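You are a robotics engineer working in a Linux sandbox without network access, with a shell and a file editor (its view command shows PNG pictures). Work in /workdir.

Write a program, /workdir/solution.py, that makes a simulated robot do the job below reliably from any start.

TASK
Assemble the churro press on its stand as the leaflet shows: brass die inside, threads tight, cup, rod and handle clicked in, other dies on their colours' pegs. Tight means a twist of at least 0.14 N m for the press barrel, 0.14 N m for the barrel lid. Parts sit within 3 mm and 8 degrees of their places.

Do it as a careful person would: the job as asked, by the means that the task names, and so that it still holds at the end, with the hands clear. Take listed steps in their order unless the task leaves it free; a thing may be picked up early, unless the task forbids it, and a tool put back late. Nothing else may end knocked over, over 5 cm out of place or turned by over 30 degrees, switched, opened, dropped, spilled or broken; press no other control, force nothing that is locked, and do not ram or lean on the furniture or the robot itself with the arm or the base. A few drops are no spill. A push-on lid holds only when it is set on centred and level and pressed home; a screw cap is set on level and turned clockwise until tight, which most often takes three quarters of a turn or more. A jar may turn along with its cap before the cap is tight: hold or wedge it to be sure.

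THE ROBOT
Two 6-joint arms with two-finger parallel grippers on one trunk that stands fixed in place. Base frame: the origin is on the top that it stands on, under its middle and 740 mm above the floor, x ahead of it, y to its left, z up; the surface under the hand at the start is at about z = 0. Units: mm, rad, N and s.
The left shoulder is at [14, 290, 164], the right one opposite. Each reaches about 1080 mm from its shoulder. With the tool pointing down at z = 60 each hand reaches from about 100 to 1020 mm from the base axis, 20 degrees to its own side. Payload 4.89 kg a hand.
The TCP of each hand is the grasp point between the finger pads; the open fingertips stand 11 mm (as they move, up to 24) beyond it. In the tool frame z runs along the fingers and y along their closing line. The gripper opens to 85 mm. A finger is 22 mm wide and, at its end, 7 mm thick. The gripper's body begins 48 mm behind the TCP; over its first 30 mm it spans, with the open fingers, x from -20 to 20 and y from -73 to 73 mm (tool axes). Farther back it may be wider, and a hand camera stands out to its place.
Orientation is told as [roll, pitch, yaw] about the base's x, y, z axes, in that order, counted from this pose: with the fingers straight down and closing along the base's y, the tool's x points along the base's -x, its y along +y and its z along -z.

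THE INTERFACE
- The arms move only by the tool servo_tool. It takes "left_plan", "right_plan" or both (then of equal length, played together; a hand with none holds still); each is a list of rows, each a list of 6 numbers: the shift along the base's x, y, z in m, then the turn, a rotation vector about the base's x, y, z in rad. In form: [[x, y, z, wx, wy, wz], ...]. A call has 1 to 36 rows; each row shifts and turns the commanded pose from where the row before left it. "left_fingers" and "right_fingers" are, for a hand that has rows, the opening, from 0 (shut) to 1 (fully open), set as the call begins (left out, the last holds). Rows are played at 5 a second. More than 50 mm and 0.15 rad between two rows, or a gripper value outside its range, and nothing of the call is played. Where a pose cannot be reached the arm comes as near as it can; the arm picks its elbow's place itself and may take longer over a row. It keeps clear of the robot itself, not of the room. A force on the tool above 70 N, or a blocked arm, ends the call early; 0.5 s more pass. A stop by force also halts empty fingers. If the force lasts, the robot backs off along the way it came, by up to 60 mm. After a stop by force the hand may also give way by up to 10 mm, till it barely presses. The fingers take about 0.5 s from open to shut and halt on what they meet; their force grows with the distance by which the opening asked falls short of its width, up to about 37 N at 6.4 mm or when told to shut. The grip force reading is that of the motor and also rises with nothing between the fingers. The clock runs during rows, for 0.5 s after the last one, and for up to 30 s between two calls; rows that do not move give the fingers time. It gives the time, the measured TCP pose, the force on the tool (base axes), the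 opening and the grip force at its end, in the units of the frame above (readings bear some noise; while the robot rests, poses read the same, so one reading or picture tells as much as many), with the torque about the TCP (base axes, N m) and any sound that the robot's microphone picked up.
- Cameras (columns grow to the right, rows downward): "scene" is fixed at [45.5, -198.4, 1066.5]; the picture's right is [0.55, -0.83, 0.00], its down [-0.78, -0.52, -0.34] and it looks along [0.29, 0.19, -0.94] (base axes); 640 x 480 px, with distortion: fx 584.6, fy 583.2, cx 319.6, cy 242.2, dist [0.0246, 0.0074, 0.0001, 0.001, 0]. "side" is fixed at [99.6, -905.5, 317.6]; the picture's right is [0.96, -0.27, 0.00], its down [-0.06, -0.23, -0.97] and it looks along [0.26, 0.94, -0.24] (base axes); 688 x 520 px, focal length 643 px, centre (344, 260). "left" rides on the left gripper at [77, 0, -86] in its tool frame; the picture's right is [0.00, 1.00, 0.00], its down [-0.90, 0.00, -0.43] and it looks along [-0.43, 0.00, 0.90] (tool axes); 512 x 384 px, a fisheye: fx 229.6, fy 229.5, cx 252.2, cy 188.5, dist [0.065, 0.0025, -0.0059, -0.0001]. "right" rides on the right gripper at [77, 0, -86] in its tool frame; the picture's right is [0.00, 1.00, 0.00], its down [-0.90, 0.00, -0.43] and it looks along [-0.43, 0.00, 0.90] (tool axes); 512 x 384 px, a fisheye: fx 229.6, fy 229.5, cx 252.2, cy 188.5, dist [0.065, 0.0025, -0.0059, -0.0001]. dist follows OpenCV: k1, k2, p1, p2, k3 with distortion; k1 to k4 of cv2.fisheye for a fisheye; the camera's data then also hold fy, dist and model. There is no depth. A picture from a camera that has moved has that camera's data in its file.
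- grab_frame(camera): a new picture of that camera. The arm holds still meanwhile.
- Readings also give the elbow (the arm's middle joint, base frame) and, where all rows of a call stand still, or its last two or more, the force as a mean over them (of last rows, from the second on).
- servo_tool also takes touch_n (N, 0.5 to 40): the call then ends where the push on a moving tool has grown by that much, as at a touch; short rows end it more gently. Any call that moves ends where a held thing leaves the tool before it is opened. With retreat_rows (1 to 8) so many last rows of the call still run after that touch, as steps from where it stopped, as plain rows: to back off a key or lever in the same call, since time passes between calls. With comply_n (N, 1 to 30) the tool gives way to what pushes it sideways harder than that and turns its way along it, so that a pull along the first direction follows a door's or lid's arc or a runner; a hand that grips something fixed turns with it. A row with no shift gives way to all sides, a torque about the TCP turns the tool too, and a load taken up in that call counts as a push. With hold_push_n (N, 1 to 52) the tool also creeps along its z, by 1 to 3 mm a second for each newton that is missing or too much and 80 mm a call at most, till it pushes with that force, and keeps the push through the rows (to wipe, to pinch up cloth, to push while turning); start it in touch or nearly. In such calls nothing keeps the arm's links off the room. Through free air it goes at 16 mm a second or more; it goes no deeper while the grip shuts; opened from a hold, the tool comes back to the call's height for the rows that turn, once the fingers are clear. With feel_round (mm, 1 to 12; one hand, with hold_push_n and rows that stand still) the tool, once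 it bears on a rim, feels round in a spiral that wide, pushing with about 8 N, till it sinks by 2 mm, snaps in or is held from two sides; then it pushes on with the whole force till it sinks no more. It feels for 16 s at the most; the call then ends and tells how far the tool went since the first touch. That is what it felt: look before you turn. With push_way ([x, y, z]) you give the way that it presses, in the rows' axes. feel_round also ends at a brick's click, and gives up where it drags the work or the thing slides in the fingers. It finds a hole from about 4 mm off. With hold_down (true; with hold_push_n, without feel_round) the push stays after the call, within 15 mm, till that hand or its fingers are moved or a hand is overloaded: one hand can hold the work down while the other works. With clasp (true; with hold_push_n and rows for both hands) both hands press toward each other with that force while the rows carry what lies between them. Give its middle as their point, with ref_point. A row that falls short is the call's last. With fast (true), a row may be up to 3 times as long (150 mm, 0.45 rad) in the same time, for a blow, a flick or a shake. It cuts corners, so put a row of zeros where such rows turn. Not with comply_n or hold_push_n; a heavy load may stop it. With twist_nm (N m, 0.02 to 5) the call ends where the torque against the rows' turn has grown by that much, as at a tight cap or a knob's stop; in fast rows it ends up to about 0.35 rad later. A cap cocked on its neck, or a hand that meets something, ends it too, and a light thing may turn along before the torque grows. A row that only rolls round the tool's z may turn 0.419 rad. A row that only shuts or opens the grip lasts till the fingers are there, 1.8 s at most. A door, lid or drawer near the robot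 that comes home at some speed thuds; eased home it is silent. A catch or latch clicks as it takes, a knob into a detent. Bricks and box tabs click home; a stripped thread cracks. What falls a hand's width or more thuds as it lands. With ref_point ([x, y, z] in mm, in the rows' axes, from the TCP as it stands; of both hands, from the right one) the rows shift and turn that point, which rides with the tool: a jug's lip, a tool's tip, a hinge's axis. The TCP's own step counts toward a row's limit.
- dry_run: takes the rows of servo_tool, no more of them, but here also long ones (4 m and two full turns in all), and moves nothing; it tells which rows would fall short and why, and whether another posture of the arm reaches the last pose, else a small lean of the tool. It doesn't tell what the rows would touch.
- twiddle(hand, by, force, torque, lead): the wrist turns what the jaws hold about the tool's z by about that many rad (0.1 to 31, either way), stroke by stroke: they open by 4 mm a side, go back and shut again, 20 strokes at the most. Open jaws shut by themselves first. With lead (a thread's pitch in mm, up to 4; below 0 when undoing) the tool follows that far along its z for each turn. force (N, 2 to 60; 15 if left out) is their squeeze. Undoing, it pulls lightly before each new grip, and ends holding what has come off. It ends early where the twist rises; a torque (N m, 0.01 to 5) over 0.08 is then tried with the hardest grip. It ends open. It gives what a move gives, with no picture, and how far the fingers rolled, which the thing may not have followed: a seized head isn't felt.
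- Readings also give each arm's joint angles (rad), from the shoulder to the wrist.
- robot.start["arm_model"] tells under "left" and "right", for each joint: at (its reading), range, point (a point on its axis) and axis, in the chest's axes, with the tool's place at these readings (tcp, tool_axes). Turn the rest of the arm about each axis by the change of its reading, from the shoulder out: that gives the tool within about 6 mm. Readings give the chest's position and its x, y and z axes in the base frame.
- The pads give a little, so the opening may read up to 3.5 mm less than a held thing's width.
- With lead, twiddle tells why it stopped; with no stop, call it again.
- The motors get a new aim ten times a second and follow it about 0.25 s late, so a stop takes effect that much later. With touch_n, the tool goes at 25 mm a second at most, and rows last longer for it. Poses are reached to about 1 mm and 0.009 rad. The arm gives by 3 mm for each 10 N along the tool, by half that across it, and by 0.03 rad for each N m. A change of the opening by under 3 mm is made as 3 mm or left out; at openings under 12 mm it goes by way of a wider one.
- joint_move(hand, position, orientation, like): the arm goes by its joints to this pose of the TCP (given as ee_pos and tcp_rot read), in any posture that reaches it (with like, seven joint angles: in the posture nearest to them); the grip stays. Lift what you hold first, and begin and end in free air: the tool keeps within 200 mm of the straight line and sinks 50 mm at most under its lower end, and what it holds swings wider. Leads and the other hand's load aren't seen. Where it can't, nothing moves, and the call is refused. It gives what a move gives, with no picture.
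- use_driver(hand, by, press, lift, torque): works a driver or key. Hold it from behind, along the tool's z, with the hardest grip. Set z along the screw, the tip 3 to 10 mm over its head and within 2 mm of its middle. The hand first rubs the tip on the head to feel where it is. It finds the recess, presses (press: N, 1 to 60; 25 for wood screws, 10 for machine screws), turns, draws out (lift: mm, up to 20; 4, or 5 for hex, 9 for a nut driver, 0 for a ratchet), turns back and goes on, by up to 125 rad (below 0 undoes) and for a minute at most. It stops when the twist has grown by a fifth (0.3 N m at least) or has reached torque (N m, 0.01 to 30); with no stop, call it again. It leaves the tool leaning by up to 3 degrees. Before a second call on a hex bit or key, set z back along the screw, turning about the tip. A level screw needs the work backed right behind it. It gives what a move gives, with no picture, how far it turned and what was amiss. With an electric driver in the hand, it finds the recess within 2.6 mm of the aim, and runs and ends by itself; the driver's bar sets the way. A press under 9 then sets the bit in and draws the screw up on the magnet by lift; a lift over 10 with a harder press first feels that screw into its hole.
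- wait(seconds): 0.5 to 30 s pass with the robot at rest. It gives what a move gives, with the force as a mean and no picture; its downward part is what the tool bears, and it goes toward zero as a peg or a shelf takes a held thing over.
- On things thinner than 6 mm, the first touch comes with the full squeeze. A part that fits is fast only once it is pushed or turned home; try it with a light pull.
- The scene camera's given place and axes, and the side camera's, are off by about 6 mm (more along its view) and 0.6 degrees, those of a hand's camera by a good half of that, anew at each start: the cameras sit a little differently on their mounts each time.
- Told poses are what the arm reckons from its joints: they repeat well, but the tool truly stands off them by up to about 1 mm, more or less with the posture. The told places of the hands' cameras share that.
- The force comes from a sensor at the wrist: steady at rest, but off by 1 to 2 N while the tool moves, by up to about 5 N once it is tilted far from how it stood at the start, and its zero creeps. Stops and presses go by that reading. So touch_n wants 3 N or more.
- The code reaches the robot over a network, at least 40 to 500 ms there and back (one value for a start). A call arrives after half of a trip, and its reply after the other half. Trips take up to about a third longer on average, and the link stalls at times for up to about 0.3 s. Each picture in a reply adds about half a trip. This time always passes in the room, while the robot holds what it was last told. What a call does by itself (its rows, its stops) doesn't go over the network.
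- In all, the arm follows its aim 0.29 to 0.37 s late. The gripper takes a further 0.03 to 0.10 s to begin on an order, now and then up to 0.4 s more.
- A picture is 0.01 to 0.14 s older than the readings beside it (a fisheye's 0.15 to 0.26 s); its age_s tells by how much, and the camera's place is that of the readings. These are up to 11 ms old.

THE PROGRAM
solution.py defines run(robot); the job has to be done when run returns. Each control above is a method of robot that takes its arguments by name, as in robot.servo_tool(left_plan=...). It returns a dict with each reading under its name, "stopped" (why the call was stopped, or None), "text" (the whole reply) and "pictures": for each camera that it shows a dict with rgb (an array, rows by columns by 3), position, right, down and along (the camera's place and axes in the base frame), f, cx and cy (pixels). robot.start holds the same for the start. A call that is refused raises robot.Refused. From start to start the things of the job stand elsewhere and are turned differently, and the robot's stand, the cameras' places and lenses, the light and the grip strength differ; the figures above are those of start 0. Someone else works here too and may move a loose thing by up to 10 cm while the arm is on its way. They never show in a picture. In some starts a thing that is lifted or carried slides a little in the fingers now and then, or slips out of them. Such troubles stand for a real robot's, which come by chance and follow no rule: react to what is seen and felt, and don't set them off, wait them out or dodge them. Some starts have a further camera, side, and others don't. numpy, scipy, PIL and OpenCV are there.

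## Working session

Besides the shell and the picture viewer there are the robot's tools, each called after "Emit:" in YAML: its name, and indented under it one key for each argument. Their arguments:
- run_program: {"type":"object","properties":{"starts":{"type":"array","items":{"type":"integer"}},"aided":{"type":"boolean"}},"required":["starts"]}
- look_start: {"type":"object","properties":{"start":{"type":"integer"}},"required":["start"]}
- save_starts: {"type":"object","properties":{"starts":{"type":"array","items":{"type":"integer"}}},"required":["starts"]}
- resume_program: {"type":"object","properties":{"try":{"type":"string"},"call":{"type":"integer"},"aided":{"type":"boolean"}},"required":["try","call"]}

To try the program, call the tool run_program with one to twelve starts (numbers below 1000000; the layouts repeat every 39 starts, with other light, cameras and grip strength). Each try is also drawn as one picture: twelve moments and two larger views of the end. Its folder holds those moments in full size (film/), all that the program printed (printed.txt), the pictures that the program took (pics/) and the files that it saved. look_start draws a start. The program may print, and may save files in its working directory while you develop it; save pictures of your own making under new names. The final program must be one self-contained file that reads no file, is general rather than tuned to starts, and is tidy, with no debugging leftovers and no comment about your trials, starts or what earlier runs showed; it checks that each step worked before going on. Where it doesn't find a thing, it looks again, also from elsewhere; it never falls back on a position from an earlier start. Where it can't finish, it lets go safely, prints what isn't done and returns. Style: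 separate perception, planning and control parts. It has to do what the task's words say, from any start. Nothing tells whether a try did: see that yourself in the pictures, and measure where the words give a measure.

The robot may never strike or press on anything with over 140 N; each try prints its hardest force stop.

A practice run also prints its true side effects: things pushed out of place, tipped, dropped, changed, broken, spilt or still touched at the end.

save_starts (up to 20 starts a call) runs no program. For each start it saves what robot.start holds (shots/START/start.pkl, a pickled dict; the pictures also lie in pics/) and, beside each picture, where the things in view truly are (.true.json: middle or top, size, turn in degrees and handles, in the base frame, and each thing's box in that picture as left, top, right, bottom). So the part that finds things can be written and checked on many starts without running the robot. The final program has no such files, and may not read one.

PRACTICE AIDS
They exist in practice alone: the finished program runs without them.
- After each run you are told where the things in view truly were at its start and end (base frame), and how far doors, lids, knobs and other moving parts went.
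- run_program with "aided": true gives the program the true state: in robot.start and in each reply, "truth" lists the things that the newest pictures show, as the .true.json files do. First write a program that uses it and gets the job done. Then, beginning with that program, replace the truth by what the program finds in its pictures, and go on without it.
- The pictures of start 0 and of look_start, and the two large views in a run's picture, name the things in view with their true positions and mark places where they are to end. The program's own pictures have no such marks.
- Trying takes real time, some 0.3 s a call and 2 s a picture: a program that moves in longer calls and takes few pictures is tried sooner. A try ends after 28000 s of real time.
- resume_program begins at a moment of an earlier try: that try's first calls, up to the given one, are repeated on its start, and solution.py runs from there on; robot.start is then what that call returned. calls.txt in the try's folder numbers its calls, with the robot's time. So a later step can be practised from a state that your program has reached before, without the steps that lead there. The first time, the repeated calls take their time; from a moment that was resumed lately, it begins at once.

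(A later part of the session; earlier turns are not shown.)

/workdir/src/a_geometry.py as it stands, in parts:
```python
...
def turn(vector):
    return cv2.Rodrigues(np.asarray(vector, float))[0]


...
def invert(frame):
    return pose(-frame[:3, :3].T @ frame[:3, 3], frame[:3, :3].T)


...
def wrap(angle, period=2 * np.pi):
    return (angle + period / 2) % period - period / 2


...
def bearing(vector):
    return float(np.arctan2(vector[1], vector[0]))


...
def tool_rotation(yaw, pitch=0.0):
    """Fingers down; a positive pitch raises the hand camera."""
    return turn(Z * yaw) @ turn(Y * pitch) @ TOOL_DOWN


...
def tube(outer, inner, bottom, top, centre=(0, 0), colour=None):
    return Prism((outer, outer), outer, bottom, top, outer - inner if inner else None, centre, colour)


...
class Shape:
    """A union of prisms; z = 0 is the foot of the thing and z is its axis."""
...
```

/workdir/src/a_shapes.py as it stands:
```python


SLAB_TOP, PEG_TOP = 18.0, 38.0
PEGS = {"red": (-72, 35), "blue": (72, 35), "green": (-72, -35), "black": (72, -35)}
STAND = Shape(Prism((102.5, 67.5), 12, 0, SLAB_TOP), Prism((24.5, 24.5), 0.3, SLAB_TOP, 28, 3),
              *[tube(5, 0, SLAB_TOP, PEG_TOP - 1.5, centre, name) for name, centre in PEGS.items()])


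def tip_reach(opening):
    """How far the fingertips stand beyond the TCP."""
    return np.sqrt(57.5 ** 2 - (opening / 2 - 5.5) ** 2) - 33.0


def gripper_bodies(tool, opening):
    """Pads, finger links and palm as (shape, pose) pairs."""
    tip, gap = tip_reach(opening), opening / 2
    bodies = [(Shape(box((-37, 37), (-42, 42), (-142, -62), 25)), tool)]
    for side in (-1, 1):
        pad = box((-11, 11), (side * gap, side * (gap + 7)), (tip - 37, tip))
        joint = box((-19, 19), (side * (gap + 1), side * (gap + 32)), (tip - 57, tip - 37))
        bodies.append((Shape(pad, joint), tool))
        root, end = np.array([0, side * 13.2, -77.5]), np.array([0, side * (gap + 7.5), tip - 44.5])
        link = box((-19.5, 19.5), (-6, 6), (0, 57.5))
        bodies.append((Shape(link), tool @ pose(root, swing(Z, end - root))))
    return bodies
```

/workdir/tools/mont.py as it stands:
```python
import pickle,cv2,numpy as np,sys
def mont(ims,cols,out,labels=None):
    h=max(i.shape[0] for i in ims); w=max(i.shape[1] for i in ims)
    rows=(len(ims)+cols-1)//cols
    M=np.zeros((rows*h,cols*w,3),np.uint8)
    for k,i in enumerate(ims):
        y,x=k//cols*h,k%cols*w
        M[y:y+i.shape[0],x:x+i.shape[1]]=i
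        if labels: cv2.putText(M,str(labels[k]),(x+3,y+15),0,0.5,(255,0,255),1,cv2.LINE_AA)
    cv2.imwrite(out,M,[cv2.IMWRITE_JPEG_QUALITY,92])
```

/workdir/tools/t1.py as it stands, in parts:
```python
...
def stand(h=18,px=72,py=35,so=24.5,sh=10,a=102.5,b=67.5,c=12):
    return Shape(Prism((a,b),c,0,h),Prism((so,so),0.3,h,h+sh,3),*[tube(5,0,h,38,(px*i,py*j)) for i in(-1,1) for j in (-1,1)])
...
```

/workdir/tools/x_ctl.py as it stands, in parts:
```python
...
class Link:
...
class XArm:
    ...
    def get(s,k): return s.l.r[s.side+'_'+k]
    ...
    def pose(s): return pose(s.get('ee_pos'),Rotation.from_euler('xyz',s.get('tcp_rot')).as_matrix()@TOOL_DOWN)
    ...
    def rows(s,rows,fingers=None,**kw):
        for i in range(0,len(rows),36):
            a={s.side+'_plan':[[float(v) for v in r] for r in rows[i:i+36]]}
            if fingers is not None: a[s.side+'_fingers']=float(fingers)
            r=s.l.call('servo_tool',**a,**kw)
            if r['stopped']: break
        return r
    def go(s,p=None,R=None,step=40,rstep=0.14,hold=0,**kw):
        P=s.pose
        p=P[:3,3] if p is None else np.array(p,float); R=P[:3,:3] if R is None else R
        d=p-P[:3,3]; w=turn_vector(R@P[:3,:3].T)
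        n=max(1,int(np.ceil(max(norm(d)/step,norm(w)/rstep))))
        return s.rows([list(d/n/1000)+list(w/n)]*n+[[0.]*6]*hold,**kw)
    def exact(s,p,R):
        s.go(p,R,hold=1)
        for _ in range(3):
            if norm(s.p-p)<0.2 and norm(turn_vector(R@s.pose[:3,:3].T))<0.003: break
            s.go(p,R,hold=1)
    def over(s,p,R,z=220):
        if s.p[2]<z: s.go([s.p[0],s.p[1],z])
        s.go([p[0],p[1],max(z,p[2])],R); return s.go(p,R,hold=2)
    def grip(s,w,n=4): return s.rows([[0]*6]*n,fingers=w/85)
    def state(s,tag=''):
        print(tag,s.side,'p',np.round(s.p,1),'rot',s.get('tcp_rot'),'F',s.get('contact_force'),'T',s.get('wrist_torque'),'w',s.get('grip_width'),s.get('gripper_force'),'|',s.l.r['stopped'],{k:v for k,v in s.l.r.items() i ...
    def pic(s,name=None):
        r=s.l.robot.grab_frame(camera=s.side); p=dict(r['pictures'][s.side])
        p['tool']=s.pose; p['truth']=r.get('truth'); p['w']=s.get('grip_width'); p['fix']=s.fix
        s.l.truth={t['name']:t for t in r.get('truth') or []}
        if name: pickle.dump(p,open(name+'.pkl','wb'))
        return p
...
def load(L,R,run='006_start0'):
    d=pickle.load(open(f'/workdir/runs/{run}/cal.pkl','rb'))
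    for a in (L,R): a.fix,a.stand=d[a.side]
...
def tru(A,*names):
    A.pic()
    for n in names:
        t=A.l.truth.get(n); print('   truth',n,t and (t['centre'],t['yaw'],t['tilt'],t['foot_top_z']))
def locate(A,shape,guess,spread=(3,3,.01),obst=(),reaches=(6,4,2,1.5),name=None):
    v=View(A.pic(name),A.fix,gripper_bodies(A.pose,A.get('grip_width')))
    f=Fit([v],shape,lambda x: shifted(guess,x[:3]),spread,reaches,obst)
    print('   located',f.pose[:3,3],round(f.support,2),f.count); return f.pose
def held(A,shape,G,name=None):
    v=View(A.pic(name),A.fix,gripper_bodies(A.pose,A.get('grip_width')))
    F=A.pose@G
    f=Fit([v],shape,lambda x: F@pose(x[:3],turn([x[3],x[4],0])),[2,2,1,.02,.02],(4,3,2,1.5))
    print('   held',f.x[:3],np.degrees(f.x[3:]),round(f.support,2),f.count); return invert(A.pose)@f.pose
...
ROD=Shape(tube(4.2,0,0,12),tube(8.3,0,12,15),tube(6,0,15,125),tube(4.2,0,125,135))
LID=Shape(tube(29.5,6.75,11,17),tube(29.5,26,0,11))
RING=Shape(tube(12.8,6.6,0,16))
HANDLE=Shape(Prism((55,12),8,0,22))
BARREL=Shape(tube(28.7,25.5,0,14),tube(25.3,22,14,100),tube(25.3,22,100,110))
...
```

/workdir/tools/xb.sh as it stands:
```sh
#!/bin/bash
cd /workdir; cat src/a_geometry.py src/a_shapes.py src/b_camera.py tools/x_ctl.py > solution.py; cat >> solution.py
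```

```bash
cd /workdir; ls runs/003_start0 runs/003_start0/pics | head -50; ls view; tools/xb.sh <<'EOF'
DIE=Shape(tube(20.25,6.25,0,14))
def run(robot):
    l=Link(robot); L=XArm(l,'left'); R=XArm(l,'right'); load(L,R,'012_start0')
    c=R.stand[:3,3]*[1,1,0]; Rt=tool_rotation(0.6); R0=tool_rotation(0)
    R.go(c+[0,0,260],Rt,hold=2)
    Q=locate(R,ROD,pose(c+[0,0,71]),obst=[(BARREL,pose(c+[0,0,39])),(LID,pose(c+[0,0,139]))],name='rodin'); tru(R,'piston rod')
    R.over([316,-418,100],R0,260); R.grip(45); P=locate(R,RING,pose([306,-418,8]))
    R.exact(P[:3,3]+[0,0,27],R0); R.grip(0); R.state('shut'); G=invert(R.pose)@P
    R.go(R.p+[0,0,60],hold=2); G=held(R,RING,G,'ringheld')
    T=pose(Q[:3,3]*[1,1,0]+[0,0,210],turn(Z*0.6))@invert(G)
    R.over(T[:3,3],T[:3,:3],260); R.exact(T[:3,3],T[:3,:3]); R.pic('ringhover'); R.state('hover'); tru(R,'buffer ring','piston rod')
    for k in range(8):
        r=R.rows([[0,0,-.002,0,0,0]]*4+[[0]*6]*2,touch_n=10); R.state('down'); print('   ring foot',(R.pose@G)[2,3])
        if r['stopped']: break
    tru(R,'buffer ring'); R.pic('ringon')
    R.grip(45); R.go(c+[0,0,260],Rt,hold=2); R.pic('ringdone'); tru(R,'buffer ring','piston rod')
    R.grip(50)
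    Rh=tool_rotation(np.radians(26))
    R.over([266,-206,100],Rh,260); P=locate(R,HANDLE,pose([256,-206,8],turn(Z*np.radians(26))))
    R.exact(P[:3,3]+[0,0,30],Rh); R.grip(0); R.state('shut'); G=invert(R.pose)@P
    R.go(R.p+[0,0,60],hold=2); G=held(R,HANDLE,G,'handleheld')
    # look at its underside with the other hand
    R.go([380,-70,275],tool_rotation(0),hold=1); R.go([380,-70,275],tool_rotation(1.57,-1.15),hold=2)
    L.go([380,170,300],tool_rotation(-1.57,-1.0),hold=3); L.pic('handleunder'); R.state('under')
    L.go([350,300,260],tool_rotation(0)); R.go([380,-70,275],tool_rotation(0),hold=1)
    yaw=bearing(R.stand[:3,0]); yaw=wrap(yaw,np.pi)
    T=pose(Q[:3,3]*[1,1,0]+[0,0,211],turn(Z*yaw))@invert(G)
    R.over(T[:3,3],T[:3,:3],270); R.exact(T[:3,3],T[:3,:3]); R.pic('handlehover'); R.state('hover'); tru(R,'cross handle','piston rod')
    r=R.rows([[0,0,-.002,0,0,0]]*12,touch_n=5); R.state('touch'); print('   handle foot',(R.pose@G)[2,3]); tru(R,'cross handle')
    for k in range(10):
        r=R.rows([[0,0,-.0015,0,0,0]]+[[0]*6]*2); R.state('push'); print('   handle foot',(R.pose@G)[2,3],r.get('heard'))
        if r.get('heard') or R.get('contact_force')[2]>25: break
    tru(R,'cross handle','piston rod'); R.pic('handleon')
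    R.grip(50); R.go(c+[0,0,280],hold=2); R.pic('handledone'); tru(R,'cross handle','piston rod','buffer ring','barrel lid')
EOF
```

```text
runs/003_start0:
a.pkl
calls.txt
film
film.png
leaf0.pkl
leaf1.pkl
leaf10.pkl
leaf11.pkl
leaf2.pkl
leaf3.pkl
leaf4.pkl
leaf5.pkl
leaf6.pkl
leaf7.pkl
leaf8.pkl
leaf9.pkl
pics
printed.txt
solution.py

runs/003_start0/pics:
000_left.json
000_left.png
000_right.json
000_right.png
000_scene.json
000_scene.png
000_side.json
000_side.png
002_left.json
002_left.png
004_left.json
004_left.png
006_left.json
006_left.png
009_left.json
009_left.png
011_left.json
011_left.png
013_left.json
013_left.png
016_left.json
016_left.png
018_left.json
018_left.png
020_left.json
020_left.png
022_left.json
022_left.png
a.jpg
b.jpg
m0.jpg
m1.jpg
```

Emit:
resume_program:
  try: "015_start0"
  call: 540
  aided: true

```text
start 0: the program ran to its end; ended at 807 s after 77 calls; force stops 0; side effects: none; picture: runs/016_start0/film.png
truly, at the start (base frame, mm): marble stand middle [227.0, 86.0, 19.0], turned 170.0 degrees; red churro die middle [109.0, 231.0, 7.0], turned 157.0 degrees; green churro die middle [309.0, 210.0, 13.0], turned 81.0 degrees; blue churro die middle [264.0, 408.0, 15.0], turned -167.0 degrees; black churro die middle [325.0, 345.0, 15.0], turned -90.0 degrees; brass churro die middle [399.0, 280.0, 15.0], turned 47.0 degrees; piston middle [319.0, -332.0, 21.0], turned -38.0 degrees; buffer ring middle [306.0, -418.0, 16.0], turned -173.0 degrees; nozzle cup middle [425.0, 355.0, 23.0], turned -90.0 degrees; press barrel middle [471.0, -321.0, 35.0], turned -29.0 degrees; piston rod middle [442.0, -395.0, 76.0], turned -93.0 degrees; barrel lid middle [370.0, -223.0, 17.0], turned -81.0 degrees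; cross handle middle [256.0, -206.0, 19.0], turned 26.0 degrees; churro press leaflet middle [620.0, 20.0, 133.0], turned -90.0 degrees; churro press board middle [352.0, -315.0, 10.0], turned -93.0 degrees; yellow t-shirt middle [608.0, 435.0, 36.0], its own corners (two of the hem, then the upper outer ends) [[529.0, 430.0, 5.0], [601.0, 439.0, 5.0], [657.0, 336.0, 5.0], [553.0, 511.0, 5.0]], the middle of its top edge [692.0, 413.0, 9.0], 20% lying open
truly, at the end (base frame, mm): marble stand middle [225.0, 87.0, 19.0], turned 169.0 degrees; red churro die middle [109.0, 231.0, 7.0], turned 157.0 degrees; green churro die middle [309.0, 210.0, 13.0], turned 81.0 degrees; blue churro die middle [264.0, 408.0, 15.0], turned -167.0 degrees; black churro die middle [325.0, 345.0, 15.0], turned -90.0 degrees; buffer ring middle [226.0, 87.0, 164.0], turned -140.0 degrees; nozzle cup middle [225.0, 87.0, 34.0], turned -103.0 degrees; press barrel middle [225.0, 87.0, 94.0], turned 177.0 degrees; piston rod middle [226.0, 87.0, 139.0], turned -60.0 degrees; barrel lid middle [225.0, 87.0, 148.0], turned -43.0 degrees; cross handle middle [226.0, 87.0, 207.0], turned -10.0 degrees; churro press board middle [325.0, 335.0, 4.0], turned -90.0 degrees; yellow t-shirt middle [608.0, 435.0, 36.0], its own corners (two of the hem, then the upper outer ends) [[529.0, 430.0, 5.0], [601.0, 439.0, 5.0], [657.0, 336.0, 5.0], [553.0, 511.0, 5.0]], the middle of its top edge [692.0, 413.0, 9.0], 20% lying open; washing basin middle [605.0, 425.0, 30.0], turned -90.0 degrees; churro press leaflet middle [620.0, 20.0, 133.0], turned -90.0 degrees
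56.0, 172.0])
   truth piston rod ([226.0, 87.0, 139.0], -60.0, 0, [71.0, 206.0])
   located [ 256.82 -205.67    8.  ] 0.75 127
shut right p [ 257.7 -205.9   37.7] rot [0.003, -0.003, 0.448] F [-0.6, 0.0, 0.4] T [-0.01, -0.01, 0.02] w 24.1 37.0 | None {}
   held [ 1.14 -0.19 -2.23] [-0.1   0.41] 0.71 137
under right p [379.9 -70.2 274.8] rot [-0.006, -1.15, 1.576] F [2.7, -2.3, -0.8] T [0.19, -0.02, 0.29] w 24.1 36.5 | None {}
hover right p [226.5  85.9 242.7] rot [0.004, -0.016, -0.169] F [-0.6, 0.7, -0.6] T [-0.09, -0.07, 0.03] w 24.1 36.8 | None {}
   truth cross handle ([225.0, 86.0, 224.0], -10.0, 1, [213.0, 236.0])
   truth piston rod ([226.0, 87.0, 139.0], -60.0, 0, [71.0, 206.0])
touch right p [226.7  86.2 226.9] rot [0.005, -0.012, -0.171] F [-0.4, 0.3, 1.1] T [-0.01, 0.03, 0.01] w 24.1 36.9 | stopped in row 11 (right hand): the force on the tool changed by as much as was asked; the commanded pose now lies on the row's line, as far along as the tool got {}
   handle foot 194.97832263632944
   truth cross handle ([225.0, 87.0, 209.0], -10.0, 0, [197.0, 220.0])
push right p [226.7  86.2 226.8] rot [0.005, -0.012, -0.171] F [-0.4, 0.0, 2.6] T [0.01, 0.04, 0.01] w 24.1 36.4 | None {}
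   handle foot 194.87832263632944 None
push right p [226.9  86.4 226.7] rot [0.005, -0.012, -0.171] F [-0.1, -0.3, 7.0] T [-0.04, 0.11, 0.03] w 24.1 36.6 | None {}
   handle foot 194.77832263632942 None
push right p [227.1  86.7 226.6] rot [0.005, -0.012, -0.171] F [-0.3, -0.4, 9.5] T [-0.06, 0.13, 0.02] w 24.1 37.0 | None {}
   handle foot 194.67832263632943 None
push right p [226.6  86.8 226.6] rot [0.007, -0.014, -0.171] F [-0.1, -0.2, 13.9] T [-0.08, 0.08, 0.03] w 24.1 36.7 | None {}
   handle foot 194.6808558798259 None
push right p [227.4  87.  226. ] rot [0.009, -0.014, -0.171] F [-1.0, -0.6, 15.7] T [0.02, 0.06, 0.01] w 24.1 36.6 | None {}
   handle foot 194.0819821832598 None
push right p [226.9  86.9 225.7] rot [0.004, -0.012, -0.169] F [-1.0, -0.8, 16.8] T [-0.24, 0.12, 0.01] w 24.1 36.7 | None {'heard': 'snap'}
   handle foot 193.77787120837203 snap
   truth cross handle ([225.0, 87.0, 207.0], -10.0, 0, [196.0, 219.0])
   truth piston rod ([226.0, 87.0, 139.0], -60.0, 0, [71.0, 206.0])
   truth cross handle ([226.0, 87.0, 207.0], -10.0, 0, [196.0, 218.0])
   truth piston rod ([226.0, 87.0, 139.0], -60.0, 0, [71.0, 206.0])
   truth buffer ring ([226.0, 87.0, 164.0], -140.0, 0, [156.0, 172.0])
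   truth barrel lid ([225.0, 87.0, 148.0], -43.0, 0, [139.0, 156.0])
```

```bash
cd /workdir; cut -c1-260 runs/016_start0/printed.txt | head -40; cat tools/t4.py; python3 tools/t4.py 016_start0 ringheld ringhover ringon ringdone handleheld handleunder handlehover handleon handledone
```

```text
   located [227.24  86.29  71.  ] 0.59 82
   truth piston rod ([226.0, 87.0, 139.0], -60.0, 0, [71.0, 206.0])
   located [ 306.27 -418.15    8.  ] 0.87 82
shut right p [ 306.2 -418.5   35.3] rot [0.004, 0.0, 0.007] F [-0.3, 0.4, -0.8] T [-0.06, -0.05, 0.0] w 25.2 36.4 | None {}
   held [0.72 0.37 0.01] [-0.02 -0.08] 0.5 75
hover right p [226.4  85.3 237.1] rot [0.005, 0.004, 0.6] F [-0.3, 0.1, 0.0] T [-0.02, -0.04, 0.01] w 25.2 36.6 | None {}
   truth buffer ring ([225.0, 85.0, 218.0], -140.0, 0, [210.0, 226.0])
   truth piston rod ([226.0, 87.0, 139.0], -60.0, 0, [71.0, 206.0])
down right p [226.5  85.5 229.8] rot [0.005, 0.004, 0.6] F [0.0, 0.2, -0.5] T [-0.01, 0.01, 0.02] w 25.2 36.9 | None {}
   ring foot 202.50689248576654
down right p [226.5  85.3 221.3] rot [0.005, 0.004, 0.6] F [0.1, 0.0, 0.1] T [0.02, 0.02, 0.03] w 25.2 36.4 | None {}
   ring foot 194.00689248576654
down right p [226.7  85.7 213.7] rot [0.005, 0.004, 0.6] F [0.0, 0.0, -0.4] T [0.0, 0.0, 0.03] w 25.2 36.6 | None {}
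   ring foot 186.40689248576652
down right p [226.5  85.4 205.4] rot [0.005, 0.004, 0.6] F [-0.2, 0.3, 0.2] T [-0.03, -0.03, 0.03] w 25.2 36.2 | None {}
   ring foot 178.10689248576654
down right p [226.5  85.5 197.2] rot [0.005, 0.004, 0.6] F [-1.0, -0.1, -0.5] T [0.03, -0.14, 0.03] w 25.2 37.0 | None {}
   ring foot 169.90689248576652
down right p [226.4  85.6 189.3] rot [0.005, 0.004, 0.6] F [-0.4, 0.5, -0.3] T [-0.06, -0.05, 0.03] w 25.2 36.5 | None {}
   ring foot 162.00689248576654
down right p [226.6  85.9 183.2] rot [0.005, 0.002, 0.6] F [0.0, -0.1, 2.9] T [-0.1, 0.02, 0.02] w 25.2 36.9 | None {}
   ring foot 155.9083173648337
down right p [226.7  86.1 183.1] rot [0.003, 0.002, 0.6] F [0.1, 0.5, 0.6] T [-0.07, 0.02, 0.02] w 25.2 36.9 | stopped in row 4 (right hand): the force on the tool changed by as much as was asked; the commanded pose now lies on the row's line, as far along as 
   ring foot 155.80689807004742
   truth buffer ring ([226.0, 86.0, 164.0], -140.0, 0, [156.0, 172.0])
   truth buffer ring ([226.0, 86.0, 164.0], -140.0, 0, [156.0, 172.0])
   truth piston rod ([226.0, 87.0, 139.0], -60.0, 0, [71.0, 206.0])
   located [ 256.82 -205.67    8.  ] 0.75 127
shut right p [ 257.7 -205.9   37.7] rot [0.003, -0.003, 0.448] F [-0.6, 0.0, 0.4] T [-0.01, -0.01, 0.02] w 24.1 37.0 | None {}
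   held [ 1.14 -0.19 -2.23] [-0.1   0.41] 0.71 137
under right p [379.9 -70.2 274.8] rot [-0.006, -1.15, 1.576] F [2.7, -2.3, -0.8] T [0.19, -0.02, 0.29] w 24.1 36.5 | None {}
hover right p [226.5  85.9 242.7] rot [0.004, -0.016, -0.169] F [-0.6, 0.7, -0.6] T [-0.09, -0.07, 0.03] w 24.1 36.8 | None {}
   truth cross handle ([225.0, 86.0, 224.0], -10.0, 1, [213.0, 236.0])
   truth piston rod ([226.0, 87.0, 139.0], -60.0, 0, [71.0, 206.0])
touch right p [226.7  86.2 226.9] rot [0.005, -0.012, -0.171] F [-0.4, 0.3, 1.1] T [-0.01, 0.03, 0.01] w 24.1 36.9 | stopped in row 11 (right hand): the force on the tool changed by as much as was asked; the commanded pose now lies on the row's line, as far al
   handle foot 194.97832263632944
   truth cross handle ([225.0, 87.0, 209.0], -10.0, 0, [197.0, 220.0])
push right p [226.7  86.2 226.8] rot [0.005, -0.012, -0.171] F [-0.4, 0.0, 2.6] T [0.01, 0.04, 0.01] w 24.1 36.4 | None {}
   handle foot 194.87832263632944 None
push right p [226.9  86.4 226.7] rot [0.005, -0.012, -0.171] F [-0.1, -0.3, 7.0] T [-0.04, 0.11, 0.03] w 24.1 36.6 | None {}
exec(open('/workdir/tools/lib.py').read())
D=sys.argv[1]
N=sys.argv[2:]
ims=[]
for n in N:
    im=pickle.load(open(f'/workdir/runs/{D}/{n}.pkl','rb'))['rgb'][...,::-1]
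    ims.append(cv2.resize(im[70:330,122:382],None,fx=1.8,fy=1.8,interpolation=cv2.INTER_CUBIC))
mont(ims,4,'view/a.jpg',N)
```

View /workdir/view/a.jpg

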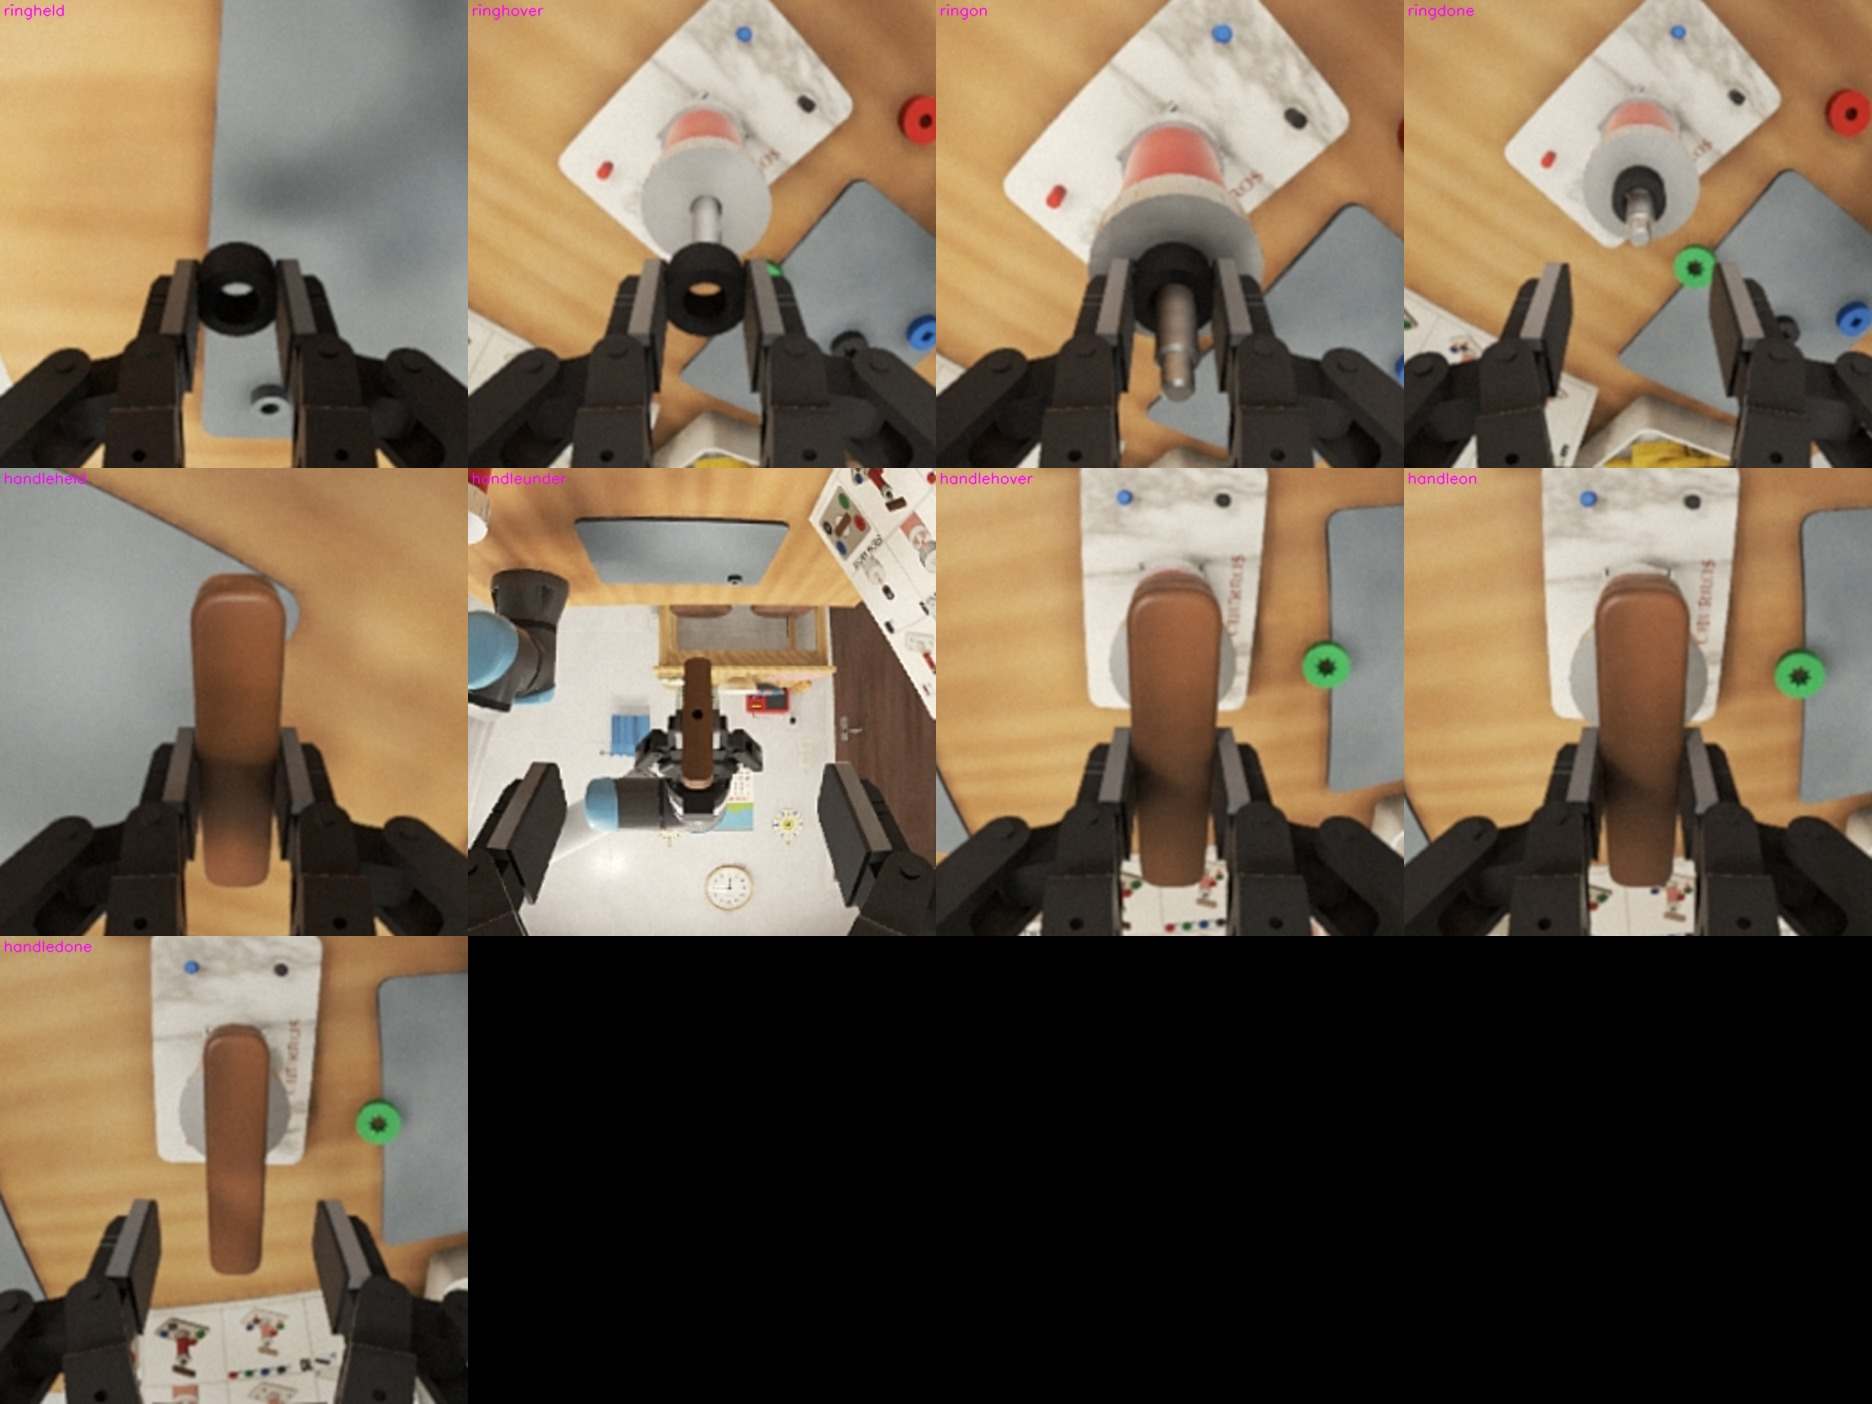

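View /workdir/runs/016_start0/film.png

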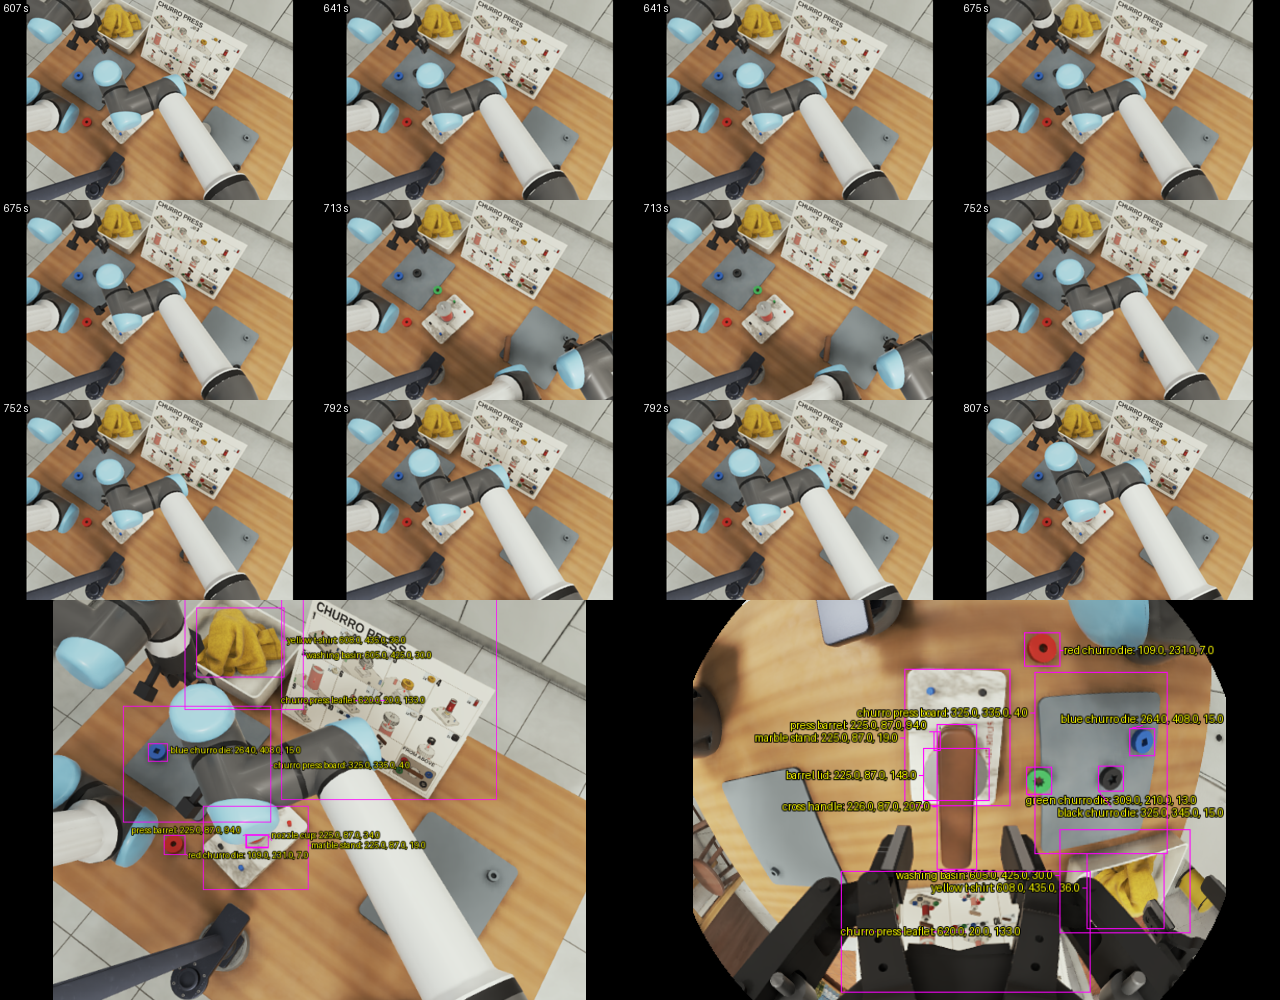

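```bash
cd /workdir; python3 - <<'EOF'
import sys; sys.path.insert(0,'tools')
from mont import mont
import cv2,pickle
ims=[]
for s in range(20):
    d=pickle.load(open(f'shots/{s}/start.pkl','rb'))
    ims.append(cv2.resize(d['pictures']['right']['rgb'][...,::-1],None,fx=0.78,fy=0.78,interpolation=cv2.INTER_AREA))
mont(ims,5,'view/a.jpg',list(range(20)))
d=pickle.load(open(f'shots/0/start.pkl','rb'))
print(d.keys()); print(d['arm_model']); print({k:(v if k!='rgb' else v.shape) for k,v in d['pictures']['left'].items()})
EOF
```

```text
dict_keys(['stopped', 'text', 'clock', 'left_ee_pos', 'left_tcp_rot', 'left_contact_force', 'left_wrist_torque', 'left_grip_width', 'left_gripper_force', 'left_joint angles', 'left_elbow', 'right_ee_pos', 'right_tcp_rot', 'right_contact_force', 'right_wrist_torque', 'right_grip_width', 'right_gripper_force', 'right_joint angles', 'right_elbow', 'chest position', 'chest axes', 'pictures', 'arm_model'])
{'left': {'at': [0.34261, 0.20892, 0.0, 1.58842, 1.79717, 1.57167, 0.34488], 'range': [[-2.96706, 2.96706], [-1.65806, 1.95477], [0.0, 0.0], [0.03491, 2.86234], [-1.15192, 4.76475], [-2.96706, 2.96706], [-3.05433, 3.05433]], 'point': [[60.0, 420.0, 0.0], [13.6, 290.0, 0.0], [13.6, 290.0, 0.0], [140.7, 383.8, 415.8], [500.5, 255.5, 327.7], [457.8, 135.9, 327.7], [552.0, 102.4, 227.7]], 'axis': [[0.0, 0.0, -1.0], [0.3359, 0.9419, 0.0], [0.0, 0.0, 0.0], [0.3359, 0.9419, 0.0], [-0.3359, -0.9419, 0.0], [0.9419, -0.3359, -0.0004], [0.0, -0.001, 1.0]], 'slides': [False, False, False, False, False, False, False], 'tcp': [552.0, 102.5, 85.6], 'tool_axes': [[-1.0, -0.0023, 0.0], [-0.0023, 1.0, 0.001], [0.0, 0.001, -1.0]]}, 'right': {'at': [-0.06004, 0.03543, 0.0, 1.69698, 1.73206, 1.57237, -0.06021], 'range': [[-2.96706, 2.96706], [-1.65806, 1.95477],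 [0.0, 0.0], [0.03491, 2.86234], [-1.15192, 4.76475], [-2.96706, 2.96706], [-3.05433, 3.05433]], 'point': [[60.0, -420.0, 0.0], [68.3, -282.2, 0.0], [68.3, -282.2, 0.0], [75.4, -413.9, 424.8], [461.6, -437.1, 361.7], [469.2, -310.3, 361.7], [569.0, -316.5, 261.7]], 'axis': [[0.0, 0.0, 1.0], [0.0599, 0.9982, 0.0], [0.0, 0.0, 0.0], [0.0599, 0.9982, 0.0], [-0.0599, -0.9982, 0.0], [-0.9982, 0.0599, 0.0004], [-0.0004, -0.0015, -1.0]], 'slides': [False, False, False, False, False, False, False], 'tcp': [568.9, -316.7, 119.6], 'tool_axes': [[-1.0, -0.0003, 0.0004], [-0.0003, 1.0, -0.0015], [-0.0004, -0.0015, -1.0]]}}
{'position': array([474.6, 102.7, 335.9]), 'right': array([-4.7e-03,  1.0e+00,  4.0e-04]), 'down': array([0.9023, 0.0041, 0.4312]), 'along': array([ 0.4312,  0.0023, -0.9023]), 'f': 229.6, 'cx': 252.2, 'cy': 188.5, 'fy': 229.5, 'dist': array([ 0.065 ,  0.0025, -0.0059, -0.0001]), 'model': 'fisheye', 'age_s': 0.259, 'rgb': (384, 512, 3)}
```

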